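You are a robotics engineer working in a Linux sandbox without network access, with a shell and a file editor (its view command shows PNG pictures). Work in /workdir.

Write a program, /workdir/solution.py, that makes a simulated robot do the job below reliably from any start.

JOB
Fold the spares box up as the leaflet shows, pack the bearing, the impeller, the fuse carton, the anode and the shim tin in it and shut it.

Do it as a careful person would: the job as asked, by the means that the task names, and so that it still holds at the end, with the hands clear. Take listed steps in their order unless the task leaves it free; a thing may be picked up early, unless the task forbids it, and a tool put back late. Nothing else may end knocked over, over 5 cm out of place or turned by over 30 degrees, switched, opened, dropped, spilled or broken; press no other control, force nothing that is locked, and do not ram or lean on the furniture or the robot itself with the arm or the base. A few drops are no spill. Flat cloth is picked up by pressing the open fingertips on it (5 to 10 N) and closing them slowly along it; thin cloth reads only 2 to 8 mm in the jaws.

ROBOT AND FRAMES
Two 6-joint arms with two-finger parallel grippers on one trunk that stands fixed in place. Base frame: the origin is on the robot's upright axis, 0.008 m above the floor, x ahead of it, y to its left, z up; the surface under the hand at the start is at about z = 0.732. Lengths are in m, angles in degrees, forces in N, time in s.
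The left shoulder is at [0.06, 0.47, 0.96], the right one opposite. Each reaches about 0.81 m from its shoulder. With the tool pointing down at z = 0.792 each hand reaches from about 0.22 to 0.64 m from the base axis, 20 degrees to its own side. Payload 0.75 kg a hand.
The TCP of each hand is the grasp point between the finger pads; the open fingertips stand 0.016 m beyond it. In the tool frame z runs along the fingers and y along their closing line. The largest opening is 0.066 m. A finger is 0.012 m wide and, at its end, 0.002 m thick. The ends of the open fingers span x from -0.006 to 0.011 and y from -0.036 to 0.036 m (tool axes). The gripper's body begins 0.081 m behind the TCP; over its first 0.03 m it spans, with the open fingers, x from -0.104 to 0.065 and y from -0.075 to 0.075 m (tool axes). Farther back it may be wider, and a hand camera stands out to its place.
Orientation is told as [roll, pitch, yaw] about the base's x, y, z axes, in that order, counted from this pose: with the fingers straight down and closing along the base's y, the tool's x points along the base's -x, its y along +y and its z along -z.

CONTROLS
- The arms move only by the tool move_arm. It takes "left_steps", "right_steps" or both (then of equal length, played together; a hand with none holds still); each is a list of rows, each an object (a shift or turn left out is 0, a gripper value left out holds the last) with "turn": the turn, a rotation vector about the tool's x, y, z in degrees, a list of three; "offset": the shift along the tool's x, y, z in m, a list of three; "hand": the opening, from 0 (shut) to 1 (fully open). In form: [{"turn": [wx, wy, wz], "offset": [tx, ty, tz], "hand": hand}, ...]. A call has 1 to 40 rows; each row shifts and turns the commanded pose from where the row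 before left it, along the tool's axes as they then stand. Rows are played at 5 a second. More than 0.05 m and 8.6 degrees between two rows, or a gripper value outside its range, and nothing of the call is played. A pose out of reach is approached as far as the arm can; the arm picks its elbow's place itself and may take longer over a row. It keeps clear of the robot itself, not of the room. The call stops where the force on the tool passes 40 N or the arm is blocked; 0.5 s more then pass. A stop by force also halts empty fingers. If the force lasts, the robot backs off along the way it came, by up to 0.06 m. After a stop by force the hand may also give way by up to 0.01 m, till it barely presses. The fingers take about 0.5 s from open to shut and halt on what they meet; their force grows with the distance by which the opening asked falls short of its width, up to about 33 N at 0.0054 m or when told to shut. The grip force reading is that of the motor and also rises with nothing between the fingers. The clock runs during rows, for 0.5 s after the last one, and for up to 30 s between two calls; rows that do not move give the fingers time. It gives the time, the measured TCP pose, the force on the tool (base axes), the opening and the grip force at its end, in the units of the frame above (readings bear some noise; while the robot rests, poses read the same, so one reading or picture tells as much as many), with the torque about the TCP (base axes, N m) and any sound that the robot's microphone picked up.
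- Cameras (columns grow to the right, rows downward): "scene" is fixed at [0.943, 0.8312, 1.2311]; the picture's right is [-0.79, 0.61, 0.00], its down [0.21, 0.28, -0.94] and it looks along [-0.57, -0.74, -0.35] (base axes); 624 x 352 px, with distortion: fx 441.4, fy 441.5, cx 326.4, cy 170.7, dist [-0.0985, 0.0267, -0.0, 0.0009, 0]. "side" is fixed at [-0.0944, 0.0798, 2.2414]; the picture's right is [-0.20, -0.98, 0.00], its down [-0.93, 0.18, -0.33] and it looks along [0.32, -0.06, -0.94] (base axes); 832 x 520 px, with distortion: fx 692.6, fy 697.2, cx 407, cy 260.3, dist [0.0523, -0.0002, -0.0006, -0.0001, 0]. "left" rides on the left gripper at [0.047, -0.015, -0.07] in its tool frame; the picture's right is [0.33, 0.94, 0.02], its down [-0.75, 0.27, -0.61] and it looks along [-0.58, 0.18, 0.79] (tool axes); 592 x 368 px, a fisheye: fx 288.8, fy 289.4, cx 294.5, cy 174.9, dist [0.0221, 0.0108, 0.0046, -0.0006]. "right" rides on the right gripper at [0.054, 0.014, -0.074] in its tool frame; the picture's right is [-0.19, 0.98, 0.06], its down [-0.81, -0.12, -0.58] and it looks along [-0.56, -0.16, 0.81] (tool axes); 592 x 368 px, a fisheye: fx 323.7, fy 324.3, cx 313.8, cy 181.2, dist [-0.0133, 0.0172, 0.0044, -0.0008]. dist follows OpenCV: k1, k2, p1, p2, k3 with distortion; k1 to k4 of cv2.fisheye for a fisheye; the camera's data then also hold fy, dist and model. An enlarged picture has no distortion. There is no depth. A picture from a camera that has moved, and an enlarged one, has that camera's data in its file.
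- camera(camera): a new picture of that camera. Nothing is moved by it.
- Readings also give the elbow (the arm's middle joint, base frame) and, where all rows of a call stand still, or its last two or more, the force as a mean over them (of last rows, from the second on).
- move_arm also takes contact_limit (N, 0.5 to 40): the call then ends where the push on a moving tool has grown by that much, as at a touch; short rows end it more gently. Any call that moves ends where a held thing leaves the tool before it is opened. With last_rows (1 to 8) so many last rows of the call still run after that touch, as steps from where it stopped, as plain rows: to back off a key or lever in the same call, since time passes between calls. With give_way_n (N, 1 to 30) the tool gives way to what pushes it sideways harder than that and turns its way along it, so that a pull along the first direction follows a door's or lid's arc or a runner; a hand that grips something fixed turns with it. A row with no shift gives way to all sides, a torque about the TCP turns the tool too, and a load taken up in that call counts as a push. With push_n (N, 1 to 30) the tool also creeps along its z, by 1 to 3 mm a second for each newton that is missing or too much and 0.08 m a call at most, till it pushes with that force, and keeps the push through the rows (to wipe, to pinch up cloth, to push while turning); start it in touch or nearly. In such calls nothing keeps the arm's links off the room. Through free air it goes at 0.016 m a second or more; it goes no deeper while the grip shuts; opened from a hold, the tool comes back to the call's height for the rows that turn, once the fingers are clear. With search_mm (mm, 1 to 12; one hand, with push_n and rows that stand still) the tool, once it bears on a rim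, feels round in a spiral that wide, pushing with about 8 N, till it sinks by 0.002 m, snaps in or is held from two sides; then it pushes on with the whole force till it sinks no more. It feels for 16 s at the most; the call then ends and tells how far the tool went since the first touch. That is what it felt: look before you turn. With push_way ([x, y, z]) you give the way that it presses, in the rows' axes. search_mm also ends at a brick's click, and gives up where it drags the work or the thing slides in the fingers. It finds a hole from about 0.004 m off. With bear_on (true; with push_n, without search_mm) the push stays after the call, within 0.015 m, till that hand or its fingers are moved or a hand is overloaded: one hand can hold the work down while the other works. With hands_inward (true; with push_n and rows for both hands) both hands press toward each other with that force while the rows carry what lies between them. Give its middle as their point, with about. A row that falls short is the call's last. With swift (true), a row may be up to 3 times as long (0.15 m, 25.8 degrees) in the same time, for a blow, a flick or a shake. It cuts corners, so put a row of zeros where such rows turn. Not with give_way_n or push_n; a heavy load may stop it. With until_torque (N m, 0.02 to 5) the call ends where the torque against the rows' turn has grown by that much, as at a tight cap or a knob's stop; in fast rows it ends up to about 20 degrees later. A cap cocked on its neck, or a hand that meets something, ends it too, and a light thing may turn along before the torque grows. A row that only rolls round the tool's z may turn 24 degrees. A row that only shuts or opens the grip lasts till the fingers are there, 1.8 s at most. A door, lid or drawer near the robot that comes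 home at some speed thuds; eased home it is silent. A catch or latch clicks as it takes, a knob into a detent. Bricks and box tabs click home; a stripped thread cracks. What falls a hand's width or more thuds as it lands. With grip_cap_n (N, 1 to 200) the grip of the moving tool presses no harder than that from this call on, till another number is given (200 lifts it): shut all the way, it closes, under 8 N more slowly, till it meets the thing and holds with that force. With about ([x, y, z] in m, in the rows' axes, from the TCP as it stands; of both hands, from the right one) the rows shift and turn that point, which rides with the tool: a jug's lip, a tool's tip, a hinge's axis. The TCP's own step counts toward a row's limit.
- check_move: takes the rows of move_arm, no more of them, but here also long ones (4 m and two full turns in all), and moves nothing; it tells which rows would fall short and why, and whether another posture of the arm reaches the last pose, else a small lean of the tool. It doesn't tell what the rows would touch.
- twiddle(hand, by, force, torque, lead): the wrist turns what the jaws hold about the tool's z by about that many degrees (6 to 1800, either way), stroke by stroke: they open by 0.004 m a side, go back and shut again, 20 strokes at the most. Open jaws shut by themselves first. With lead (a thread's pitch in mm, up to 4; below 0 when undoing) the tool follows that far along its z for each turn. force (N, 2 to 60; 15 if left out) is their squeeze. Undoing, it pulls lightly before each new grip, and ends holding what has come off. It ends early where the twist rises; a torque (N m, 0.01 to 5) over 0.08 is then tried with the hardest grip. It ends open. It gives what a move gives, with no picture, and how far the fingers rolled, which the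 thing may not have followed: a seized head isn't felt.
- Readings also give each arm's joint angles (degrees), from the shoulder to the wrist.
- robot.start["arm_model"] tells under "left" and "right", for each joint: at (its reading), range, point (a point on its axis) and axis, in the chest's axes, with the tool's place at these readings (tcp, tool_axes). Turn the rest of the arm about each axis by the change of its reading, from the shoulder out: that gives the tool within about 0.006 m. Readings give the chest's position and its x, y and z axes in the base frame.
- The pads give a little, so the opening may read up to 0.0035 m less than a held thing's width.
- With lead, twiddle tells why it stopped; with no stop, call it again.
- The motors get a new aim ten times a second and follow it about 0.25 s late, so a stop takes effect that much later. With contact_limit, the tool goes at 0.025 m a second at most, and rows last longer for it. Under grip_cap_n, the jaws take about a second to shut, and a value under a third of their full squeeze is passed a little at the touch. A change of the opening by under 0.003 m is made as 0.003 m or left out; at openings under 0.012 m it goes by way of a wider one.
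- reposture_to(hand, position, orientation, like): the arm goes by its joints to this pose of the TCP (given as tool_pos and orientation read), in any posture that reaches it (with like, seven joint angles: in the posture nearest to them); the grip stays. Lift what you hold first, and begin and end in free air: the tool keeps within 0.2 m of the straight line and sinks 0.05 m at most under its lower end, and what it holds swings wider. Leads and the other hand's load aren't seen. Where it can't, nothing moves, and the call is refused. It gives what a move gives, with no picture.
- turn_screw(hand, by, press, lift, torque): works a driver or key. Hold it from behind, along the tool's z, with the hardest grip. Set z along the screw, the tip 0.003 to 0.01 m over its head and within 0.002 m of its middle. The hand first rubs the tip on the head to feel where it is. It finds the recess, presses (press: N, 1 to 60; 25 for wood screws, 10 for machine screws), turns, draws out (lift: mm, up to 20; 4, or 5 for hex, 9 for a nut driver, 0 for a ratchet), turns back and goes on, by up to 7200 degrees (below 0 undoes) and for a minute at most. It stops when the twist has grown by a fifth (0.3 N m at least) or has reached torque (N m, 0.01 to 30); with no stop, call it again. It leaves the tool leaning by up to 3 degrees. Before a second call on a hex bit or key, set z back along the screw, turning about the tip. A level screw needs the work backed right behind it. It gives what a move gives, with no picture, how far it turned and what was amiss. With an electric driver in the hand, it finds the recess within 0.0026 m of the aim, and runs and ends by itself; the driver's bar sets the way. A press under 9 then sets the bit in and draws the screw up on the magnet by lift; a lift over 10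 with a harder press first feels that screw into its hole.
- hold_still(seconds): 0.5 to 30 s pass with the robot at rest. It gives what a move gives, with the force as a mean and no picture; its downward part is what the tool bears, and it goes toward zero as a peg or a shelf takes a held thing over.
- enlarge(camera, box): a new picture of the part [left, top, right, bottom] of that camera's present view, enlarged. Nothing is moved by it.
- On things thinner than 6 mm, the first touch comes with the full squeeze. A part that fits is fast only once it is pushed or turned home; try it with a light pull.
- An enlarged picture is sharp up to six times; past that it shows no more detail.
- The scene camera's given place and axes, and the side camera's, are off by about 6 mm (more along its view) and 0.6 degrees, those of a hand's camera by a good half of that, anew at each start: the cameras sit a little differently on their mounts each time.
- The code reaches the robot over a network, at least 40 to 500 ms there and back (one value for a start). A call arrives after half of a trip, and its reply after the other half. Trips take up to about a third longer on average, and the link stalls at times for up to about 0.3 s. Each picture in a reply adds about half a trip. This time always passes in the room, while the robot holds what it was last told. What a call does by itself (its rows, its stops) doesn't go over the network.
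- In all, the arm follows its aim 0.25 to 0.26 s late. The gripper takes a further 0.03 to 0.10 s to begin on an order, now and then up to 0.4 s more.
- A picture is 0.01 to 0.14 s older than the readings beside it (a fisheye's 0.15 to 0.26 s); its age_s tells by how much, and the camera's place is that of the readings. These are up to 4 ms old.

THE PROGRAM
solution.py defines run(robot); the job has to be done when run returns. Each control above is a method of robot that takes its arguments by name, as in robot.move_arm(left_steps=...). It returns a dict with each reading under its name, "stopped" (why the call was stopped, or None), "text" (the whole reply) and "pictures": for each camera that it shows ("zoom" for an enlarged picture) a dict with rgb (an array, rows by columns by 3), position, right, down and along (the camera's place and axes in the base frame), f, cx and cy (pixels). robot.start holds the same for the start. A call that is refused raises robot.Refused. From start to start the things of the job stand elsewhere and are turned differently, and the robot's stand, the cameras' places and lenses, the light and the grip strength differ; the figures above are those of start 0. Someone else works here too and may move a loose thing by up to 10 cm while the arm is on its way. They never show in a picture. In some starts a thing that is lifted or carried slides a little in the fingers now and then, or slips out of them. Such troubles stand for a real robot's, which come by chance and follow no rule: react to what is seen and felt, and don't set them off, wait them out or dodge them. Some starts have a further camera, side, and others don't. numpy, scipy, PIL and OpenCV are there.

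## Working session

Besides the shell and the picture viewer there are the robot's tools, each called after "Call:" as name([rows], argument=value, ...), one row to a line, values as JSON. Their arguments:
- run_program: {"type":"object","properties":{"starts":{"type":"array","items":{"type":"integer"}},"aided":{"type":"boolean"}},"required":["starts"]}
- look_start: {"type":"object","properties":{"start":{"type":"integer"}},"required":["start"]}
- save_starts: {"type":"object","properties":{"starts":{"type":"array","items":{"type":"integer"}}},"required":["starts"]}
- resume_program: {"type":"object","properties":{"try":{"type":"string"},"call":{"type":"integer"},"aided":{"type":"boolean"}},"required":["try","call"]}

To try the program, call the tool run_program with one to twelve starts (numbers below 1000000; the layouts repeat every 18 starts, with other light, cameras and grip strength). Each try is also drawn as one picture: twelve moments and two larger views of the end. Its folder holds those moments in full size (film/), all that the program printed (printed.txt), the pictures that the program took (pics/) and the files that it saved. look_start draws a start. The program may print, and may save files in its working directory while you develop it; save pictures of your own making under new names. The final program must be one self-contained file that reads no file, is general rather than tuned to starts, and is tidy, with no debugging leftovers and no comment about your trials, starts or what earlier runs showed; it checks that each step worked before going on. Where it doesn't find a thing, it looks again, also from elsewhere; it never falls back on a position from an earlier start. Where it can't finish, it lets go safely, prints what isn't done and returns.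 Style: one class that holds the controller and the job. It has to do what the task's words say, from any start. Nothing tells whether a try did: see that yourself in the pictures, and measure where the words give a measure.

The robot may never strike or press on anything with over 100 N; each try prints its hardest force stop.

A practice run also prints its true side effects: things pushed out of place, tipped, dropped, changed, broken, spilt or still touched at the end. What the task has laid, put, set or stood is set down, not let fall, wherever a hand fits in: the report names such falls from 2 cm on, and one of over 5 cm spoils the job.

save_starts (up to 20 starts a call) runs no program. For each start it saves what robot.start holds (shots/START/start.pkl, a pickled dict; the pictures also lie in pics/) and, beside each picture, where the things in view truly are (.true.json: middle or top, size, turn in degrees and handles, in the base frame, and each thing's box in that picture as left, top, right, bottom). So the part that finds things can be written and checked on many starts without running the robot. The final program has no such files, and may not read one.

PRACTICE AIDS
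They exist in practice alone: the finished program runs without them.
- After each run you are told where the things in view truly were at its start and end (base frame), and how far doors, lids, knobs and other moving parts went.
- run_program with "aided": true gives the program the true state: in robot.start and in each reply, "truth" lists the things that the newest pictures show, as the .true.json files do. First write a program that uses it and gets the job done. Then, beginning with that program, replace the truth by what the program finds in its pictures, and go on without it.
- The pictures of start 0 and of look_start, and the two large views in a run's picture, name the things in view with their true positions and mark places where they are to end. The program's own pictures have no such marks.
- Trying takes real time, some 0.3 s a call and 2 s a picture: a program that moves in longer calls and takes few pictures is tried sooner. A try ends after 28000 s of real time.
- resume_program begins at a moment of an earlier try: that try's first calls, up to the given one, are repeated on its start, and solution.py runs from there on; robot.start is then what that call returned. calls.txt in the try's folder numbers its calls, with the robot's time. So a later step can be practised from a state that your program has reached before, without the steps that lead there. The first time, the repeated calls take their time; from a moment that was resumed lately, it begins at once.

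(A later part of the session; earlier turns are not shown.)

```bash
cd /workdir && cat src/b_motion.py && cat dev/wrap.py dev/full.py dev/ed.py build.py
```

```text
class SparesBox:
    """The controller and the job. A step that goes wrong raises RuntimeError."""

    def __init__(self, robot):
        self.robot, self.reply = robot, robot.start
        self.aim, self.sent = {}, {}  # joint angles meant, and joint angles commanded for them
        self.way = {hand: np.zeros(6) for hand in HANDS}  # the way each joint moved last
        self.trim = {hand: 0 for hand in HANDS}  # extra shoulder command of a pressing hand
        self.adrift = set(HANDS)  # hands whose commanded pose is known only roughly
        self.zero = {hand: np.zeros(6) for hand in HANDS}  # true joint angles less their readings
        self.mount = {hand: np.eye(4) for hand in HANDS}  # true place of each camera in its given one
        self.stand = {hand: np.eye(4) for hand in HANDS}  # takes each arm from its given place to its true one
        self.lenses, self.colours = {}, {}  # a sample picture of each camera, and the tints it sees
        self.random = np.random.default_rng(0)
        self.busy = None  # a hand that has to stay where it is, though it neither grips nor presses
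        self.box, self.leaflet, self.table, self.spares = None, None, None, {}
        self.shapes, self.upset = {}, set()  # how each spare lies, and those that may have tumbled
        self.packed, self.load = {}, None  # places of spares in the box's frame, and the spare in the jaws
        self.angles, self.loose = dict.fromkeys(PANELS, 0.), []  # fold angles, and the panels that the step may move
        self.outcomes = [{}]  # changes of the angles that the arms have to allow for

    # ------------------------------------------------------------ moving

    def call(self, name, **arguments):
        reply = getattr(self.robot, name)(**arguments)
        if "left_tool_pos" in reply:
            self.reply = reply
        return reply

    def opening(self, hand):
        return 1000 * self.reply[hand + "_opening"]

    def read_pose(self, hand):
        roll, pitch, heading = self.reply[hand + "_orientation"]
        place = 1000 * np.array(self.reply[hand + "_tool_pos"])
        return at(*place) @ rz(heading) @ ry(pitch) @ rx(roll) @ ry(180) @ TCP_TO_HAND

    def true_joints(self, hand):
        return joints(hand, self.read_pose(hand)) + self.zero[hand]

    def postures(self, hand, poses):
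        """Joint angles for poses of the base frame."""
        return joints(hand, inv(self.stand[hand]) @ poses)

    def reached(self, hand):
        return inv(self.box) @ self.stand[hand] @ forward(hand, self.true_joints(hand))

    def aimed(self, hand):
        return inv(self.box) @ self.stand[hand] @ forward(hand, self.aim[hand])

    def command(self, hand, q):
        return q - self.zero[hand] - lag(hand, q, self.way[hand]) + [0, self.trim[hand], 0, 0, 0, 0]

    def anchor(self, hand, q):
        """Give the arm an absolute command in free air, since rows only tell changes."""
        tcp = forward(hand, q) @ inv(TCP_TO_HAND)
        orientation = Rotation.from_matrix((tcp @ ry(180))[:3, :3]).as_euler("xyz", degrees=True)
        self.call("reposture_to", hand=hand, position=(tcp[:3, 3] / 1000).tolist(), orientation=orientation.tolist(),
                  like=np.insert(q * JOINT_SIGN[hand], 2, 0).tolist())
        self.sent[hand], self.way[hand] = q, np.zeros(6)
        self.aim[hand] = q + self.zero[hand] + lag(hand, q, self.way[hand])
        self.adrift.discard(hand)

    def rows_to(self, hand, command, opening):
        whole = to_vector(inv(forward(hand, self.sent[hand])) @ forward(hand, command))
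        count = 1 + int(max(norm(whole[:3]) / 45, norm(whole[3:]) / 8))
        tcps = forward(hand, np.linspace(self.sent[hand], command, count + 1)) @ inv(TCP_TO_HAND)
        self.sent[hand] = command
        grip = {} if opening is None else {"hand": float(np.clip(opening / JAWS, 0, 1))}
        return [{"offset": (v[:3] / 1000).tolist(), "turn": v[3:].tolist(), **grip}
                for v in to_vector(inv(tcps[:-1]) @ tcps[1:])]

    def play(self, hand, path, openings=None, **options):
        """Move through joint angles, a row each, with commands that allow for the joints' lag."""
        waiting = []
        for q, opening in zip(path, np.broadcast_to(openings, len(path))):
            change = q - self.aim[hand]
            way = np.where(np.abs(change) > .01, np.sign(change), self.way[hand])
            if self.trim[hand]:
                way[1] = 1
            reverses = way[1] != self.way[hand][1] and abs(change[1]) > .17
            self.way[hand] = way
            if reverses:
                waiting.append((self.command(hand, self.aim[hand]), opening))
            waiting.append((self.command(hand, q), opening))
            self.aim[hand] = q
        while waiting:
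            rows, owners = [], []
            for index, (command, opening) in enumerate(waiting):
                if len(rows) > 34:
                    break
                rows += self.rows_to(hand, command, opening)
                owners += [index] * (len(rows) - len(owners))
            reply = self.call("move_arm", **{hand + "_steps": rows}, **options)
            stopped = reply["stopped"] or "out of reach" in reply["text"] and f"the {hand} hand does not reach"
            if not stopped:
                waiting = waiting[owners[-1] + 1:]
                continue
            # A stop resets the commands of both hands to where they are.
            for each in HANDS:
                self.sent[each] = joints(each, self.read_pose(each))
                self.adrift.add(each)
            if self.load or "left the tool" not in stopped:
                self.aim[hand], self.trim[hand] = self.true_joints(hand), 0
                raise RuntimeError(stopped)
            self.play(OTHER[hand], [self.aim[OTHER[hand]]])
            row = next((int(word) for word in stopped.split() if word.isdigit()), 1)
            waiting = waiting[owners[min(max(row, 1), len(owners)) - 1]:]

    def go(self, hand, poses, openings=None, step=12, **options):
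        """Move in straight lines through poses of the box frame; a list of openings goes with the poses."""
        poses = np.reshape(poses, (-1, 4, 4))
        last, path, marks = self.aimed(hand), [], [0]
        for pose in poses:
            change = to_vector(inv(last) @ pose)
            count = int(max(1, np.ceil(norm(change[:3]) / step - .01), np.ceil(norm(change[3:]) / 6.5)))
            path += [last @ from_vector(change * (i + 1) / count) for i in range(count)]
            marks.append(len(path))
            last = pose
        if np.ndim(openings):
            openings = np.interp(np.arange(len(path)) + 1, marks, np.r_[self.opening(hand), openings])
        path = self.postures(hand, self.box @ np.array(path))
        if self.joint_room(hand, path).min() < -18 or np.abs(np.diff([self.aim[hand], *path], axis=0)).max() > 60:
            raise RuntimeError(f"the {hand} hand does not reach")
        self.play(hand, path, openings, **options)

    def grip(self, hand, opening, force=200):
        self.play(hand, [self.aim[hand]], opening, grip_cap_n=force)
        return self.opening(hand)

    def give(self, hand):
        """Degrees by which the shoulder yields to a newton under the fingertips."""
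        return norm((forward(hand, self.aim[hand])[:3, 3] - SHOULDER[hand])[:2]) / SHOULDER_STIFFNESS

    def deflection(self, hand):
        """How far each joint is from where it would rest in free air."""
        return joints(hand, self.read_pose(hand)) - self.sent[hand] - lag(hand, self.aim[hand], self.way[hand])

    def set_press(self, hand, force):
        """Press down by the shoulder alone from the next move on; a lower Cartesian aim would drag the card."""
        self.trim[hand] = force * self.give(hand) + .3 if force else 0

    def press(self, hand, force):
        self.set_press(hand, force)
        for _ in range(4):
            self.play(hand, [self.aim[hand]])
            missing = force * self.give(hand) + self.deflection(hand)[1]
            if missing < .17:
                return
            self.trim[hand] += 1.15 * missing
        raise RuntimeError(f"the {hand} hand finds nothing to press on")

    def rise(self, hand, height, opening=None):
        self.set_press(hand, 0)
        pose = self.aimed(hand)
        if pose[2, 3] < height - 8:
            self.go(hand, at(z=height - pose[2, 3]) @ pose, opening, step=20)

    # ------------------------------------------------------------ planning

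    def joint_room(self, hand, q):
        read = q - self.zero[hand]
        return np.minimum(3 * np.minimum(read - JOINT_LOW, JOINT_HIGH - read).min(-1), read[..., 2] - JOINT_LOW[2])

    def scene_distance(self, points):
        """Distance from the leaflet, the stand behind it, and the ribs of the wall at the top's right end."""
        width, height = LEAFLET_SIZE
        local = apply(inv(self.leaflet), points)
        return np.min([beyond(apply(ry(-LEAFLET_LEAN), local), (0, -width / 2, -20), (200, width / 2, height)),
                       beyond(local, *REAR_STAND), local[..., 1] - self.table[0, 1] - RIB_DEPTH], 0)

    def room(self, hand, q, opening=JAWS, alone=True, off_box=False, loaded=False):
        """Least margin of the arm at these joint angles: to its limits, the robot, the top and what stands there."""
        given, radii = balls(hand, q, opening, loaded)
        centres = apply(self.stand[hand], given)
        height = centres[..., 2] - self.box[2, 3]
        commanded, _ = balls(hand, q - self.zero[hand], opening, loaded)
        gaps = [beyond(centres, *PLATE) - 4, beyond(commanded, *PLATE) - 18,
                np.maximum(norm((commanded - SHOULDER[hand])[..., :2]) - TURRET[0], commanded[..., 2] - TURRET[1]),
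                np.where(np.arange(len(radii)) < 8, np.inf, height)]
        if self.leaflet is not None:
            gaps.append(self.scene_distance(centres))
        for place in [*self.spares.values(), *(self.box @ slot for slot in self.packed.values() if off_box)]:
            gaps.append(np.maximum(norm(centres[..., :2] - place[:2, 3]) - 28, height - 21))
        for changes in self.outcomes if off_box else ():
            gaps.append(box_distance(apply(inv(self.box), centres), {**self.angles, **changes}, PIECES[1:]))
        margin = np.minimum((np.min(gaps, 0) - radii).min(-1), self.joint_room(hand, q))
        return margin if alone else np.minimum(margin, self.gap_to_other(hand, given, radii) - 10)

    def gap_to_other(self, hand, centres, radii):
        others, sizes = balls(OTHER[hand], self.aim[OTHER[hand]], self.opening(OTHER[hand]))
        return ((norm(centres[..., None, :] - others) - sizes).min(-1) - radii).min(-1)

    def margins(self, hand, paths, boxes, opening=JAWS, **context):
        """Least margin of each path (choices, poses) with the box at each place."""
        q = self.postures(hand, boxes[..., None, None, :, :] @ paths)
        wraps = np.abs(np.diff(q, axis=-2)).max((-1, -2), initial=0) > 150
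        return np.minimum(self.room(hand, q, opening, **context).min(-1), 25) - 100 * wraps

    def merits(self, hand, paths, boxes, opening=JAWS, **context):
        return self.margins(hand, paths, boxes, opening, **context) - np.linspace(0, 5, len(paths))

    def choose(self, hand, paths, opening=JAWS):
        """The variant of a stroke that leaves the arm the most room; the other hand makes way if it is free."""
        other = OTHER[hand]
        free = not self.trim[other] and self.busy != other and self.opening(other) > 15
        merits = self.merits(hand, paths, self.box, opening, alone=free)
        require(merits.max() > -10, f"there is no room for the {hand} hand")
        path = paths[merits.argmax()]
        if free and self.gap_to_other(hand, *balls(hand, self.postures(hand, self.box @ path), JAWS)).min() < 45:
            self.park(other)
        return path

    def choose_hand(self, paths):
        hand = max(HANDS[::-1], key=lambda each: self.merits(each, paths, self.box).max())
        return hand, self.choose(hand, paths)

    def travel(self, hand, pose, opening=JAWS):
        """Go to a pose of the box frame by the shortest route through free air; an opening of None keeps the grip."""
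        self.set_press(hand, 0)
        start, end = self.box @ self.aimed(hand), self.box @ pose
        routes = []
        for lift in (0, 25, 55, 95, 145, 200):
            high_start, high_end = (at(z=max(start[2, 3], end[2, 3]) + lift - each[2, 3]) @ each for each in (start, end))
            for via in ([high_start], [high_end], [high_start, high_end], [high_start, HOME[hand], high_end]):
                stops = self.postures(hand, np.array([start, *via, end]))
                path = np.vstack([np.linspace(a, b, 1 + int(np.ceil(norm((b - a) * [2, 2, 1.5, 1, 1, 1]) / 7)))[1:]
                                  for a, b in zip(stops, stops[1:])] + [stops[-1:]])
                margin = self.room(hand, path, max(opening or 0, self.opening(hand)), alone=False, off_box=True,
                                   loaded=opening is None)
                margin = np.minimum(margin, forward(hand, path)[:, 2, 3] - self.box[2, 3] - 15)
                routes.append((len(path) + (np.maximum(22 - margin, 0) ** 2).sum() / 10, path))
        if hand in self.adrift or np.abs(self.deflection(hand) / [.5, 1.3, .9, 1, 1, 1]).max() > 1:
            with suppress(self.robot.Refused):
                self.anchor(hand, self.sent[hand])
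        self.play(hand, min(routes, key=lambda route: route[0])[1], opening)

    def park(self, hand):
        if norm(forward(hand, self.aim[hand])[:3, 3] - HOME[hand][:3, 3]) > 30:
            self.travel(hand, inv(self.box) @ HOME[hand])

"""dev subclass: truth logging, checkpoints"""
import sys,pickle,time,traceback; sys.path.insert(0,'/workdir')
from main import *
import main
from PIL import Image
np.set_printoptions(suppress=True,linewidth=200,precision=1)
TN={'left side':'near side','right side':'far side','left front ear':'near front ear','right front ear':'far front ear','left back ear':'near back ear','right back ear':'far back ear','left lid wing':'near wing','right lid wing':'far wing','lid flap':'flap'}
short=lambda n:''.join(w[0] for w in n.split()) if n not in('far wing','near wing','flap') else {'far wing':'fW','near wing':'nW','flap':'fl'}[n]
class Dev(SparesBox):
    def __init__(s,robot,resume=None):
        super().__init__(robot); s.n=0; s.true={}; s.tt={}; s.cams=robot.start['pictures']
        if resume: s.__dict__.update(pickle.load(open(resume,'rb')))
        if resume and not s.shapes: s.shapes={n:v[0] for n,v in SPARES.items()}
        s.pics=[]; s.shots=[]; s.t0=time.time(); s.logf=open('log.txt','w'); s.eat(robot.start)
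    def log(s,*a): print(*a,file=s.logf,flush=True)
    def eat(s,r):
        s.fresh={}
        for t in r.get('truth') or []:
            s.tt[t['name']]=t
            if 'now' in t: n=t['name'][11:]; s.true[TN.get(n,n)]=s.fresh[TN.get(n,n)]=t['now']
    def err(s):
        t=s.tt.get('spares box')
        if t is None or s.box is None: return ''
        e=apply(inv(s.box),[1000*np.array(t['centre'])])[0]
        return f"@{e[0]:.0f},{e[1]:.0f},{e[2]:.0f},{t['yaw']-yaw(s.box):.0f}"+(f" tilt{t['tilt']}" if t['tilt'] else '')
    def call(s,name,**kw):
        old=dict(s.true); r=super().call(name,**kw); s.n+=1; s.eat(r)
        if name in('move_arm','reposture_to'):
            h=LEFT if 'left_steps' in kw or kw.get('hand')==LEFT else RIGHT
            fs=[f.name for f in traceback.extract_stack() if f.filename.endswith(('main.py','solution.py')) and f.name not in('call','play','run','attempt','<lambda>','work','go','<genexpr>')]
            extra=[l[:150] for l in r['text'].split('\n') if not l.startswith(('left_','right_','left joints','right joints','time_s','chest','head pan','stops so far')) and l.strip() and 'stopped: None' not in l]
            ch=' '.join(f"{short(k)}{v:.0f}" for k,v in s.fresh.items() if abs(v-old.get(k,0))>=1.5)
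            s.log(s.n,h[0],'/'.join(fs[-2:]),s.reached(h)[:3,3].round().astype(int),f"w{s.opening(h):.0f} N{r[h+'_grip_force']:.0f} P{-s.deflection(h)[1]/s.give(h):.0f}" if name=='move_arm' else 'w0 N0 P0',ch,s.err(),*extra)
        return r
    def load_offset(s,*a):
        v=super().load_offset(*a); s.log(f'OFF {v:.0f}'); return v
    def snap(s,h):
        p=super().snap(h); p.update(n=s.n,true=dict(s.true),tt=dict(s.tt),box=s.box,angles=dict(s.angles)); s.pics.append(p); return p
    def true_box(s):
        P=[];W=[]
        for n,p in(('back wall',(0,81.7)),('front wall',(0,-81.8)),('left side',(-96.6,0)),('right side',(96.6,0))):
            t=s.tt.get('spares box '+n)
            if TN.get(n,n) in s.fresh: P.append(p); W.append(t['pivot'][:2])
        t=s.tt['spares box']; P=np.c_[P+[(0,0)],np.zeros(len(P)+1)]; W=1000*np.array(W+[t['centre'][:2]])
        x=least_squares(lambda x:np.r_[(apply(at(x[0],x[1])@rz(x[2]),P)[:,:2]-W).ravel(),x[2]-t['yaw']],[0,0,0]).x
        return at(x[0],x[1],s.box[2,3])@rz(x[2])
    def sync(s):
        if not s.tt: return
        s.call('hold_still',seconds=.5); s.box=getattr(s,'corr',np.eye(4))@s.true_box(); s.angles.update({k:v for k,v in s.true.items() if k in PANELS})
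    def old(s,f):
        d=pickle.load(open(f,'rb')); s.box=d['B'].copy(); s.box[:3,3]*=1000; s.adrift=set(); s.n=d['n']; s.cams=d['cams']
        for h in HANDS:
            for k in('zero','aim','sent'): getattr(s,k)[h]=np.degrees(d[k][h])
            s.way[h]=d['way'][h]; s.trim[h]=np.degrees(d['trim'][h][1]); s.backlash[h]=np.zeros(6)
    def zoom(s,p=(0,50,40),half=220,cam='scene'):
        c=s.cams[cam]; P=np.array([c['right'],c['down'],c['along']])@(apply(s.box,[p])[0]-1000*np.array(c['position'])); u,v=c['cx']+c['f']*P[0]/P[2],c['cy']+c['f']*P[1]/P[2]; H,W=c['rgb'].shape[:2]; a=half/P[2]*c['f']
        s.show(s.call('enlarge',camera=cam,box=[int(max(0,u-a)),int(max(0,v-a*H/W)),int(min(W,u+a)),int(min(H,v+a*H/W))])['pictures']['zoom']['rgb'])
    def show(s,im):
        s.shots.append(cv2.resize(im,(592,368))); sheet(s.shots,'sheet.png')
    def mark(s,name):
        pickle.dump({k:v for k,v in s.__dict__.items() if k not in('robot','pics','logf','pictures','shots')},open(name+'.pkl','wb'))
        if name=='end': pickle.dump([{k:v for k,v in p.items() if k not in('card','top','clear')} for p in s.pics],open('pics.pkl','wb'))
        s.log('MARK',name,s.n,f"t={s.reply['time_s']:.0f} real={time.time()-s.t0:.0f}")
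    def report(s,e): s.log('FAIL',s.i,e); print(s.i,str(e)[:45]); s.zoom()
    def spare(s,n): t=s.tt[n]; return s.corr@at(*1000*np.array(t['centre'][:2]),s.box[2,3]-1.5)@rz(t['yaw'])
    def seek(s,names,*a):
        if s.tt and not hasattr(s,'corr'): s.call('hold_still',seconds=.5); s.corr=s.box@inv(s.true_box())
        n=len(s.pics); r=super().seek(names,*a); s.log('SEEK',r,len(s.pics)-n,list(s.spares)); return r
    def detect(s,p,sh):
        sc,pl=super().detect(p,sh); n,k=next((n,v.index(sh)) for n,v in SPARES.items() if sh in v)
        if sc>.55 or s.i: s.log(f"DET {n}/{k} z{s.camera(p)[2,3]-s.box[2,3]:.0f} {sc:.2f}",(inv(s.spare(n))@pl)[:2,3].round() if n in s.tt else '',f"pic{p['n']}")
        return sc,pl
    def estimate(s,P,exp):
        P[0].update(exp=dict(exp),count=len(P)); t=time.time(); q=super().estimate(P,exp); e=to_vector(inv(s.corr@s.true_box())@s.box)[[0,1,5]].round().astype(int) if s.tt else ''
        s.log(f'{s.n} LOOK q{q:.2f} {time.time()-t:.0f}s',e,' '.join(f"{short(n)}{s.angles[n]:.0f}/{s.true.get(n,0):.0f}" for n in PANELS if n in exp or abs(s.angles[n]-s.true.get(n,s.angles[n]))>10)); return q
def drive(s,first=0,last=99):
    try:
        for s.i,(task,*step) in list(enumerate(s.steps()))[first:last]:
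            if not s.attempt(*step): print('gave up'); return
            s.mark(f's{s.i}')
        if last>19: s.let_go(); s.park(RIGHT); s.park(LEFT); print('DONE')
    except Exception: s.log(traceback.format_exc()); print(traceback.format_exc()[-200:])
    finally: s.mark('end')
def load(run,k,name):
    """offline: state + pictures"""
    import glob,os
    d=glob.glob(f'/workdir/runs/{run:03d}_start{k}')[0]; s=Dev.__new__(Dev); s.__dict__.update(pickle.load(open(f'{d}/{name}.pkl','rb'))); s.logf=sys.stdout; s.outcomes=[{}]; s.loose=[]; s.__dict__.setdefault('stand',{h:np.eye(4) for h in HANDS})
    s.pics=pickle.load(open(d+'/pics.pkl','rb')); s.dir=d; s.table=None if run<62 else s.table; s.random=np.random.default_rng(0); s.lenses={h:s.label(next(p for p in s.pics if p['hand']==h)) for h in HANDS if any(p['hand']==h for p in s.pics)}; return s
def overlay(s,p,box=None,angles=None):
    im=p['rgb'].copy(); view=inv(s.camera(p))@(s.box if box is None else box)
    for c in prisms(view,s.angles if angles is None else angles):
        c=c[len(c)//2:]; pts=np.linspace(c,np.roll(c,-1,0),8,axis=1).reshape(-1,3); cv2.polylines(im,[(project(p,pts)*8).astype('i4')],True,(0,0,255),1,cv2.LINE_AA,3)
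    if 'edges' in p:
        for e,c in zip(p['edges'],((255,0,0),(0,255,0))):
            for u,v in project(p,e[:,0]).round().astype(int): im[max(v-1,0):v+1,max(u-1,0):u+1]=c
    if s.leaflet is not None:
        c=apply(inv(s.camera(p))@s.leaflet@ry(30),[(0,-210,0),(0,210,0),(0,210,300),(0,-210,300)]); pts=np.linspace(c,np.roll(c,-1,0),20,axis=1).reshape(-1,3); cv2.polylines(im,[(project(p,pts)*8).astype('i4')],True,(255,0,255),1,cv2.LINE_AA,3)
    return im
def sheet(ims,name='/tmp/m.png',n=3,scale=1):
    ims=[cv2.resize(i,None,fx=scale,fy=scale,interpolation=cv2.INTER_AREA) for i in ims]; ims+=[ims[0]*0]*(-len(ims)%n)
    Image.fromarray(np.vstack([np.hstack(ims[k:k+n]) for k in range(0,len(ims),n)])).save(name)
SURV={0:60,3:60,8:60,9:60,**{k:61 for k in(1,2,4,5,6,7,10,11,12)}}
def surv(k):
    s=load(SURV[k],k,'s0'); s.all=s.pics; s.pics=[p for p in s.pics if p['n']<=s.n]; return s
def why(s,h,paths,o=JAWS,box=None):
    """per variant: worst pose and limiting term"""
    for v in paths:
        q=s.postures(h,(s.box if box is None else box)@v); g,r=balls(h,q,o); c=apply(s.stand[h],g); cm=balls(h,q-s.zero[h],o)[0]; z=c[...,2]-s.box[2,3]; rd=q-s.zero[h]
        T={'plate':beyond(cm,*PLATE)-18-r,'turret':np.maximum(norm((cm-SHOULDER[h])[...,:2])-TURRET[0],cm[...,2]-TURRET[1])-r,'top':np.where(np.arange(len(r))<8,999,z)-r,'scene':s.scene_distance(c)-r,'joint':3*np.minimum(rd-JOINT_LOW,JOINT_HIGH-rd),'other':s.gap_to_other(h,g,r)[:,None]-10,'wrap':150-np.abs(np.diff(q,axis=0))}
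        T.update({n:np.maximum(norm(c[...,:2]-p[:2,3])-28,z-21)-r for n,p in s.spares.items()})
        print(' '.join(f"{k}{tuple(int(i) for i in np.unravel_index(a.argmin(),a.shape))}={a.min():.0f}" for k,a in T.items() if a.min()<8) or 'ok',end=' | ')
    print()
import sys; sys.path.insert(0,'/workdir/dev')
from wrap import *
def run(robot): drive(Dev(robot))
"""tiny editing helpers"""
import re
def sub(f,a,b):
    f='/workdir/src/'+f+'.py'; s=open(f).read(); assert s.count(a)==1,(s.count(a),a); open(f,'w').write(s.replace(a,b))
def meth(f,name,new):
    """replace a method (or top-level function) by name"""
    f='/workdir/src/'+f+'.py'; s=open(f).read(); m=re.search(r'^( *)def '+name+r'\(.*?(?=^ {0,4}(?:def |@|class |# ---|[A-Z_]+ = )|\Z)' if '    def '+name+'(' in s else r'^()def '+name+r'\(.*?(?=^\S|\Z)',s,re.S|re.M)
    open(f,'w').write(s[:m.start()]+(new.strip('\n')+('\n\n' if m.group(1) else '\n\n\n') if new else '')+s[m.end():])
"""src/*.py -> main.py (and with 'final' -> solution.py)"""
import glob,sys
s=''.join(open(f).read() for f in sorted(glob.glob('/workdir/src/*.py'))).rstrip()+'\n'
open('/workdir/main.py','w').write(s)
if 'final' in sys.argv: open('/workdir/solution.py','w').write(s)
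```

```bash
cd /workdir && cat src/c_see.py src/d_look.py
```

```text
    # ------------------------------------------------------------ seeing

    def snap(self, hand):
        """A picture of the hand's camera, with what is needed to place it."""
        picture = dict(self.call("camera", camera=hand)["pictures"][hand])
        u, _, v = np.linalg.svd(np.column_stack([picture["right"], picture["down"], picture["along"]]))
        given = at(*1000 * np.array(picture["position"]))
        given[:3, :3] = u @ v
        pose = self.read_pose(hand)
        picture.update(hand=hand, q=joints(hand, pose), opening=self.opening(hand), seat=inv(pose) @ given)
        return picture

    def camera(self, picture):
        hand = picture["hand"]
        return self.stand[hand] @ forward(hand, picture["q"] + self.zero[hand]) @ picture["seat"] @ self.mount[hand]

    def fingers(self, picture):
        """Mask of the hand's own fingers."""
        mask = np.zeros(picture["rgb"].shape[:2], "u1")
        for g in SIDES:
            corners = (FINGER_HULL + [0, picture["opening"] / 2, 0]) * [1, g, 1]
            corners = np.linspace(corners[:, None], corners[None], 5).reshape(-1, 3)
            pixels = project(picture, apply(inv(picture["seat"] @ self.mount[picture["hand"]]), corners))
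            cv2.fillConvexPoly(mask, cv2.convexHull(pixels.round().astype("i4")), 1)
        return grow(mask, 7)

    @staticmethod
    def tints(picture):
        """Smoothed picture, its redness (against green) and its warmth (red against blue)."""
        smooth = cv2.GaussianBlur(picture["rgb"].astype("f4"), (0, 0), .8) + 4
        return smooth, np.log(smooth[..., 0] / smooth[..., 1]), np.log(smooth[..., 0] / smooth[..., 2])

    def learn_colours(self, pictures):
        """How the top and the card look to a camera: the least and the most red of the tints that fill the work area."""
        samples = []
        for picture in pictures:
            smooth, redness, warmth = self.tints(picture)
            rows, columns = np.nonzero(~self.fingers(picture) & (smooth.max(2) > 50))
            x, y, _ = on_plane(self.camera(picture), rays(picture, np.c_[columns, rows]), self.box[2, 3]).T
            inside = (x > 230) & (x < 500) & (np.abs(y - self.box[1, 3]) < 400)
            samples.append(np.dstack([redness, warmth])[rows, columns][inside])
        red, warm = np.vstack(samples).T
        require(len(red) > 1000, "the top is not to be seen")
        top, card = np.percentile(red, [5, 95])
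        for _ in range(5):
            share = (red - top) / (card - top)
            top, card = np.median(red[share < .2]), np.median(red[share > .8])
        self.colours[pictures[0]["hand"]] = top, card, np.median(warm[share > .8])

    def label(self, picture):
        """Add masks of card and top to a picture, and two sets of edges: the box's outline and that of its dark, steep panels."""
        smooth, redness, warmth = self.tints(picture)
        top_red, card_red, card_warmth = self.colours[picture["hand"]]
        share, clear = (redness - top_red) / (card_red - top_red), ~self.fingers(picture)
        card = grow(shrink(clear & (share > .6) & (warmth > .6 * card_warmth) & (smooth[..., 0] > 42), 3), 3)
        _, parts, sizes, _ = cv2.connectedComponentsWithStats(card.astype("u1"))
        card &= sizes[parts, cv2.CC_STAT_AREA] > min(3500, card.sum() / 4)
        top = clear & (share < .3) & (smooth[..., 1] > 30) & (smooth[..., 0] < 240)
        outline = trace(picture, card & ~shrink(card, 3) & grow(shrink(top, 9), 17) & shrink(clear, 9),
                        smooth[..., 0] - .7 * np.exp(top_red) * smooth[..., 1])
        if self.table is not None:
            places = apply(inv(self.leaflet), on_plane(self.camera(picture), outline[:, 0], self.box[2, 3]))
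            outline = outline[(places[:, :2] > self.table[0] + (12, 30)).all(1)]
        light = cv2.medianBlur(cv2.morphologyEx(picture["rgb"][..., 1], cv2.MORPH_OPEN, np.ones((5, 5))), 5)
        steps = cv2.Canny((80 * np.log(light / 16 + 1)).astype("u1"), 25, 50, L2gradient=True) > 0
        shades = trace(picture, steps & shrink(grow(card, 5), 13), -light.astype("f4"))
        picture.update(card=card, top=top, clear=clear, edges=(outline, shades))
        return picture

    def from_above(self, picture, image, points):
        return sample(picture, image, apply(inv(self.camera(picture)), points))

    def search(self, evidence, template, angles, cell):
        """Where a template, drawn for each angle, best matches a map of the top."""
        xs, ys = np.arange(-250, 1200, cell), np.arange(-800, 800, cell)
        seen = evidence(np.stack(np.broadcast_arrays(xs, ys[:, None], self.box[2, 3]), -1)).astype("f4")
        half = 390 // cell
        offsets = cell * np.arange(-half, half + 1)
        drawn = template(np.stack(np.broadcast_arrays(offsets, offsets[:, None], 0), -1)).astype("f4")
        matches = []
        for angle in angles:
            turned = cv2.warpAffine(drawn, cv2.getRotationMatrix2D((half, half), -angle, 1), drawn.shape)
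            score = cv2.matchTemplate(seen, turned, cv2.TM_CCORR) / np.abs(drawn).sum()
            row, column = np.unravel_index(score.argmax(), score.shape)
            matches.append((score.max(), at(xs[column + half], ys[row + half], self.box[2, 3]) @ rz(angle)))
        return max(matches, key=lambda match: match[0])

    def search_blank(self, pictures):
        """How well the blank shows in these pictures, and its rough place."""
        def evidence(points):
            return np.clip(sum(self.from_above(p, p["card"] * 1. - p["top"], points) for p in pictures), -1, 1)

        def template(points):
            distance = box_distance(points, {})
            return 2. * (distance < 0) - (distance < 40)

        return self.search(evidence, template, range(-60, 61, 3), 5)

    def locate_camera(self, picture, blanks):
        """Fit the camera's pose over the flat blank, which lies near one of these places; tells whether the outline matched."""
        spread = np.array([20, 20, 20, 4, 4, 4])
        fits = [(guess, *fit_outline([picture], lambda v: ([inv(guess @ from_vector(v))], {}), spread))
                for guess in inv(np.reshape(blanks, (-1, 4, 4))) @ self.camera(picture)]
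        guess, x, slopes, misses = max(fits, key=lambda fit: np.sum(np.abs(fit[3]) < 1))
        doubt = 2 * inv(slopes.T @ slopes + np.diag(.1 / spread ** 2)) + np.diag([.4, .4, .4, .15, .15, .15]) ** 2
        picture.update(over_blank=guess @ from_vector(x), weight=np.linalg.cholesky(inv(doubt)).T)
        return len(misses) > 80 and np.mean(np.abs(misses) < 1) > .85

    def fingertips(self, pictures):
        """Rays to the corners of the open fingertips, which stay dark in all pictures of one camera."""
        first = pictures[0]
        light = np.percentile([picture["rgb"].max(2) for picture in pictures], 70, axis=0)
        corners = []
        for g, corner in zip(SIDES, TIP_CORNERS):
            tip, inner = project(first, apply(inv(first["seat"]), [corner, (12, 38 * g, 5)]))
            left, top = tip.round().astype(int) - 35
            patch = light[top:top + 70, left:left + 70]
            dark = np.argwhere(patch < np.mean(np.percentile(patch, [2, 70])))[:, ::-1] + [left, top]
            corners.append(dark[np.argsort(dark @ (inner - tip))[:14]].mean(0))
        return rays(first, corners)

    def calibrate(self, pictures, tips=()):
        """Joint offsets, the places of the arms and their cameras, and that of the blank, from located pictures of it."""
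        spread = np.array([1, .5, .5, 3, 2, 2, 4, 4, 4, .45, .45, .45, 3, 3, 2, .4, .4, .1])
        height = self.box[2, 3]

        def misses(x):
            self.box = at(*x[:3]) @ rz(x[3])
            parts = [[(x[2] - height) / 10], x[4:]]
            for hand, v in zip(HANDS, x[4:].reshape(2, -1) * spread):
                self.zero[hand], self.mount[hand] = v[:6], from_vector(v[6:12])
                self.stand[hand] = at(*SHOULDER[hand]) @ from_vector(v[12:]) @ inv(at(*SHOULDER[hand]))
            parts += [p["weight"] @ to_vector(inv(self.box @ p["over_blank"]) @ self.camera(p)) for p in pictures]
            for hand, sights in zip(HANDS, tips):
                corners = apply(inv(self.lenses[hand]["seat"] @ self.mount[hand]), TIP_CORNERS)
                parts.append((corners - sights * norm(corners)[:, None]).ravel() / .8)
            return np.concatenate(parts)

        fit = least_squares(misses, np.r_[self.box[:3, 3], yaw(self.box), np.zeros(36)], loss="soft_l1", f_scale=2,
                            x_scale=np.r_[5, 5, 5, np.ones(37)], max_nfev=30, ftol=1e-4)
        return np.median(np.abs(misses(fit.x)[37:]))

    def calibration_poses(self, hand, taken, count):
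        """Views of the blank whose postures differ most from each other and from those taken."""
        random, n = self.random, 3000
        turned = tool(0, 0, 0, random.uniform(-35, 25, n), random.uniform(-15, 50, n) * (1 if hand == LEFT else -1),
                      random.uniform(-180, 180, n))
        ends = min(-220, -self.box[1, 3]), max(280, -self.box[1, 3])
        poses = at(random.uniform(-150, 150, n), random.uniform(*ends, n), random.uniform(50, 130, n)) @ turned
        corners = np.vstack(prisms(np.eye(4), {}))
        corners = corners[(np.abs(corners[:, 0]) > 125) | (corners[:, 1] < -184) | (corners[:, 1] > 300)]
        corners = corners[apply(self.box, corners)[:, 0] > PLATE[1, 0] + 20]
        in_view = sample(taken[0], taken[0]["clear"], apply(inv(poses @ taken[0]["seat"]), corners))
        both_sides = np.minimum(in_view @ (corners[:, 0] > 0), in_view @ (corners[:, 0] < 0))
        q = self.postures(hand, self.box @ poses)
        good = (self.room(hand, q, alone=False) > 30) & ((self.box @ poses @ taken[0]["seat"])[:, 0, 3] > 220)
        require(good.any(), f"the {hand} hand cannot look at the blank")
        shown = in_view.sum(1) + 2 * np.minimum(both_sides, 8)
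        good &= shown >= np.percentile(shown[good], 70)
        poses, q = poses[good], q[good] * [2.5, 2, 1.5, 1, 1, .6]
        known, picks = [p["q"] * [2.5, 2, 1.5, 1, 1, .6] for p in taken], []
        for _ in range(min(count, len(q))):
            picks.append(norm(q[:, None] - np.array(known)).min(1).argmax())
            known.append(q[picks[-1]])
        return poses[sorted(picks, key=lambda i: q[i, 5])]

    def find_leaflet(self, pictures):
        """The leaflet's foot: the front edge of the strip of the top that paper hides from every view."""
        def evidence(points):
            papers = []
            for p in pictures:
                blue = self.tints(p)[0][..., 2]
                papers.append(p["clear"] & ~p["top"] & ~p["card"] & (blue > 1.2 * np.median(blue[p["top"]])))
            hidden = sum(self.from_above(p, paper, points) for p, paper in zip(pictures, papers))
            bare = sum(self.from_above(p, shrink(p["top"], 3), points) for p in pictures)
            return (hidden - 3 * bare) / (hidden + 3 * bare + .5)

        def template(points):
            depth, along = points[..., 0], np.abs(points[..., 1]) - LEAFLET_SIZE[0] / 2
            return np.where((depth > 0) & (along < 0), 1, -1) * (np.abs(depth) < 15) * (along < 40)

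        score, foot = self.search(evidence, template, np.arange(-45, 60.), 3)
        return foot if score > .25 else None

    def find_table(self, pictures):
        """Least and greatest x and y, in the leaflet's frame, of the part of the top that has been seen."""
        grid = np.stack(np.broadcast_arrays(np.arange(-500, 200, 5), np.arange(-800, 800, 5)[:, None], 0), -1)
        votes = sum(self.from_above(p, p["top"] * 2. - p["clear"], apply(self.leaflet, grid)) for p in pictures)
        return np.percentile(grid[grow(shrink(votes > 0, 9), 9)][:, :2], [.5, 99.5], axis=0)

    def find_furniture(self, pictures):
        self.leaflet = self.find_leaflet(pictures)
        require(self.leaflet is not None, "the leaflet is not to be seen")
        self.table = self.find_table(pictures)
        require(self.table[0, 1] > -700, "the wall at the end of the top is not to be seen")

    def scout(self):
        """Look over the work area and find the blank roughly; gives the pictures, and those located over the blank."""
        self.box, self.leaflet, self.table, self.spares = at(z=732), None, None, {}
        for hand in HANDS:
            self.anchor(hand, joints(hand, HOME[hand]))
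        pictures, finds = [], []
        views = np.array([(420, 330, 0), (400, 110, -10), (260, 80, 0), (280, 330, -25)], float)
        if self.lenses:  # a further attempt looks from elsewhere
            views += self.random.uniform((-30, -110, -25), (0, -40, 10), (4, 3))
        for hand, g in ((LEFT, 1), (RIGHT, -1)):
            own = []
            for x, y, heading in views:
                self.travel(hand, inv(self.box) @ tool(x, g * y, 1000, 0, g * 8, g * heading))
                own.append(self.snap(hand))
            self.learn_colours(own)
            finds.append(self.search_blank([self.label(picture) for picture in own]))
            pictures += own
            self.lenses[hand] = own[0]
        self.box = max(finds, key=lambda find: find[0])[1]
        blanks = [place @ at(0, [-45, 45, 0]) for _, place in finds if norm((place - self.box)[:3, 3]) < 100]
        return pictures, [picture for picture in pictures if self.locate_camera(picture, blanks)]

    def survey(self):
        """Find the blank, the leaflet and the spares, and calibrate both arms on the blank's outline."""
        pictures, located = self.scout()
        require(located, "the blank is not to be seen")
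        seeing = {picture["hand"] for picture in located}
        self.calibrate(located)
        self.find_furniture([picture for picture in pictures if picture["hand"] in seeing])
        for hand in sorted(HANDS, key=lambda each: each not in seeing):
            own = []
            for pose in self.calibration_poses(hand, [p for p in pictures if p["hand"] == hand], 9):
                self.travel(hand, pose)
                own.append(self.snap(hand))
            if hand not in seeing:
                self.learn_colours(own)
            pictures += own
            located += [picture for picture in own if self.locate_camera(self.label(picture), self.box)]
            self.park(hand)
            self.calibrate(located)
        located = [picture for picture in pictures if self.locate_camera(self.label(picture), self.box)]
        counts = [sum(picture["hand"] == hand for picture in located) for hand in HANDS]
        tips = [self.fingertips([picture for picture in pictures if picture["hand"] == hand]) for hand in HANDS]
        require(min(counts) > 3 and self.calibrate(located, tips) < 1.5, "the blank's outline does not match")
        self.find_furniture(pictures)
        self.seek(SPARES, self.box, pictures[:8])

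    def view(self, hand, points, direction, distance):
        """A picture of points of the box frame, from as near that direction as the arm easily gets."""
        count, direction = 2000, unit(np.array(direction, float))
        back = unit(direction + self.random.normal(0, np.linspace(.1, .45, count), (3, count)).T)
        target = np.mean(points, 0)
        stretch = .9 + self.random.exponential(.25, count)
        cameras = (at(*(target + distance * stretch[:, None] * back).T)
                   @ rz(atan2(back[:, 1], back[:, 0])) @ ry(180 + np.degrees(np.arccos(back[:, 2])))
                   @ rz(self.random.uniform(-180, 180, count)) @ rx(self.random.uniform(-16, -4, count)))
        poses = cameras @ inv(self.lenses[hand]["seat"])
        q = self.postures(hand, self.box @ poses)
        margin = np.minimum(self.room(hand, q, alone=False, off_box=True), poses[:, 2, 3] - 25)
        others, sizes = balls(OTHER[hand], self.aim[OTHER[hand]], JAWS)
        sightline = apply(self.box, np.linspace(target, cameras[:, :3, 3], 9, axis=1))
        hidden = np.minimum((norm(sightline[:, :, None] - others) - sizes).min(2), beyond(sightline, *PLATE)).min(1) < 15
        shown = sample(self.lenses[hand], self.lenses[hand]["clear"], apply(inv(cameras), points)).mean(1)
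        costs = (np.maximum(25 - margin, 0) ** 2 / 2 + 60 * norm(back - direction) + 80 * np.maximum(stretch - 1.15, 0)
                 + 40 * hidden - 90 * shown + .08 * norm(q - self.aim[hand]))
        if margin[costs.argmin()] > 0:
            self.travel(hand, poses[costs.argmin()])
        return self.label(self.snap(hand))

    def fit_box(self, pictures, names, gates):
        """Fit the box's place and these fold angles to pictures; gives the share of the outline that then matches."""
        box, angles, cameras = self.box, self.angles, [self.camera(picture) for picture in pictures]

        def model(x):
            place, changes, errors = np.split(x, [5, 5 + len(names)])
            self.box = box @ at(*place[:2]) @ rz(place[2])
            self.angles = {**angles, **{name: angles[name] + change for name, change in zip(names, changes)}}
            for picture, camera, error in zip(pictures, cameras, errors.reshape(-1, 3)):
                picture["view"] = inv(at(*error) @ camera) @ self.box @ at(z=place[3]) @ rx(place[4])
            return [picture["view"] for picture in pictures], self.angles

        spread = np.r_[8, 8, 3, .4, .1, [2 if name == "wall top" else 4 for name in names], [.2] * 3 * len(pictures)]
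        model(fit_outline(pictures, model, spread, gates)[0])
        misses = np.concatenate([p["f"] * outside(p["edges"][0][:, 0], prisms(p["view"], self.angles)) for p in pictures])
        return np.sum(np.abs(misses) < 4) / (len(misses) + 20)

    def scan_angle(self, pictures, name):
        """The angle of a panel at which it explains the most edge points and covers the least of the bare top."""
        carried = [name]
        for other, (parent, _, _) in PANELS.items():
            carried += [other] * (parent in carried)
        moving = np.isin(STRETCH_PANEL, [list(PANELS).index(each) for each in carried])
        candidates = np.r_[self.angles[name], np.arange(-30 * name.endswith(" ear"), 94 if name in SHUT else 135, 3)]
        scores = np.r_[25., np.zeros(len(candidates) - 1)]
        printed = self.angles["back wall"] + self.angles["lid"] > 120  # the lid's lettering looks like edges
        for picture in pictures:
            edges, bare = np.vstack(picture["edges"][:1 if printed else 2]), shrink(picture["top"], 9)
            fixed = np.vstack([stretches(picture["view"], self.angles, ~moving), apply(picture["view"], TAB_SLOTS)])
            edges = edges[~along(edges, fixed, picture["f"])]
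            for index, angle in enumerate(candidates):
                ends = stretches(picture["view"], {**self.angles, name: angle}, moving)
                scores[index] += along(edges, ends, picture["f"]).sum() - sample(picture, bare, ends[:, 0]).sum() / 2
        return candidates[scores.argmax()]

    def estimate(self, pictures, expected):
        """The box's state that best explains pictures, sought from the expected one, the last one and, at need, others."""
        box, before, fits = self.box, self.angles, []
        for trial in range(40):
            x, y, angle = (trial > 1) * self.random.normal(0, [45, 45, 10])
            self.box, self.angles = box @ at(x, y) @ rz(angle), before if trial % 2 else {**before, **expected}
            self.fit_box(pictures, expected, (40, 14, 5))
            for name in expected:
                self.angles[name] = self.scan_angle(pictures, name)
            fits.append((self.fit_box(pictures, expected, (10, 4, 2)) - .03 * min(trial, 2), self.box, self.angles))
            if fits[-1][0] > .88 - .01 * trial:
                break
        _, self.box, self.angles = max(fits, key=lambda fit: fit[0])
        return self.fit_box(pictures, expected, (2,))

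    def look(self, hand, expected=None):
        """Find the box anew, with the angles of the panels that may have changed; gives the pictures."""
        if expected is None:
            expected = {name: self.angles[name] for name in self.loose}
        box, before, pictures = self.box, self.angles, []
        points = stretches(np.eye(4), {**before, **expected})[:, 0]
        points = np.vstack([points[::40], *[points[STRETCH_PANEL == list(PANELS).index(name)][::2]
                                            for name in list(expected)[:1]]])
        self.outcomes = [{}, expected]
        for distance, directions in ((240, ((.45, 0), (-.6, .25), (-.1, .9))), (330, ((0, .1), (-.4, .6)))):
            pictures += [self.view(hand, points, (x, ENDS[hand] * y, 1), distance) for x, y in directions]
            if self.estimate(pictures, expected) > .6:
                self.outcomes = [{}]
                return pictures
            self.box, self.angles = box, before
        raise RuntimeError("the box's outline does not match")

    def on_top(self, points, margin=0):
        """Whether points lie over the open part of the top, in front of the leaflet or beside it."""
        x, y, _ = np.moveaxis(apply(inv(self.leaflet), points), -1, 0)
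        depth = np.where(np.abs(y) < LEAFLET_SIZE[0] / 2 + 12 + margin, -12, 260)
        (front, right), (_, left) = self.table
        return np.min([x - front, depth - x, y - right, left - y], 0) > margin

    def detect(self, picture, shape):
        """The best match for a spare in a picture: its likeness and its place."""
        logs = np.log(cv2.GaussianBlur(picture["rgb"].astype("f4"), (0, 0), .6) + 15)
        tints = np.dstack([logs[..., 1], logs[..., 0] - logs[..., 1], logs[..., 2] - logs[..., 1]])
        camera = self.camera(picture)
        place, foot = at(*(camera[:2, 3] + 150 * camera[:2, 2]), self.box[2, 3] - 1.5), np.zeros(3)
        for cell, half, angles in ((2.5, 320, range(0, 180, 15)), (1.2, 50, range(-28, 29, 4)), (.7, 44, (-2, 0, 2))):
            offsets = np.arange(-half, half + .1, cell)
            points = apply(place, np.stack(np.broadcast_arrays(offsets, offsets[:, None], shape.height), -1))
            pixels = project(picture, apply(inv(camera), points)).astype("f4")
            image = cv2.remap(tints, pixels, None, cv2.INTER_LINEAR, borderMode=cv2.BORDER_REPLICATE)
            possible = self.from_above(picture, shrink(picture["clear"], 15), points) * self.on_top(points)
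            scores = np.array([likeness(image, shape, angle, cell, foot) for angle in angles]) * possible
            index, row, column = np.unravel_index(scores.argmax(), scores.shape)
            place = place @ at(offsets[column], offsets[row]) @ rz(angles[index])
            eye = (inv(place) @ camera)[:3, 3]
            foot = eye * shape.height / eye[2]
            if scores.max() < .25:
                break
        return scores.max(), place

    def spot(self, pictures, name, expected=None):
        """Note where a spare is, if one of the pictures shows it; where it is expected, a weaker likeness will do."""
        best = least = .62
        for picture, shape in product(pictures, SPARES[name] if name in self.upset else SPARES[name][:1]):
            score, place = self.detect(picture, shape)
            score += .24 * (expected is not None and norm((place - expected)[:2, 3]) < 20)
            if score > best:
                best, self.spares[name], self.shapes[name] = score, place, shape
        return best > least

    def seek(self, names, near, pictures=()):
        """Look the top over, beginning near a place, till these spares are found."""
        unseen = apply(self.leaflet, list(product(range(-330, 200, 45), range(-540, 560, 45), [20])))
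        unseen, names = unseen[self.on_top(unseen, 15)], list(names)
        while True:
            names = [name for name in names if not (pictures and self.spot(pictures, name))]
            for picture in pictures:
                eye = self.camera(picture)[:3, 3]
                rings = unseen[:, None] + apply(rz(np.arange(0, 360, 45)), [(35, 0, 0)])[:, 0]
                whole = self.from_above(picture, picture["clear"], rings).min(1) > .5
                unseen = unseen[~whole | (norm((unseen - eye)[:, :2]) > .7 * (eye - unseen)[:, 2])]
            if not names or not len(unseen):
                return not names
            first = unseen[norm(unseen - near[:3, 3]).argmin()]
            hand = LEFT if first[1] > 0 else RIGHT
            homeward = (SHOULDER[hand] - first) * (1, 1, 0)
            direction = unit(homeward) * np.clip(norm(homeward) / 350 - 1.2, 0, .9) + (0, 0, 1)
            self.park(OTHER[hand])
            patch = apply(inv(self.box), unseen[norm(unseen - first) < 125])
            pictures = [self.view(hand, patch, direction @ self.box[:3, :3], 270)]
            unseen = unseen[norm(unseen - first) > 50]
```

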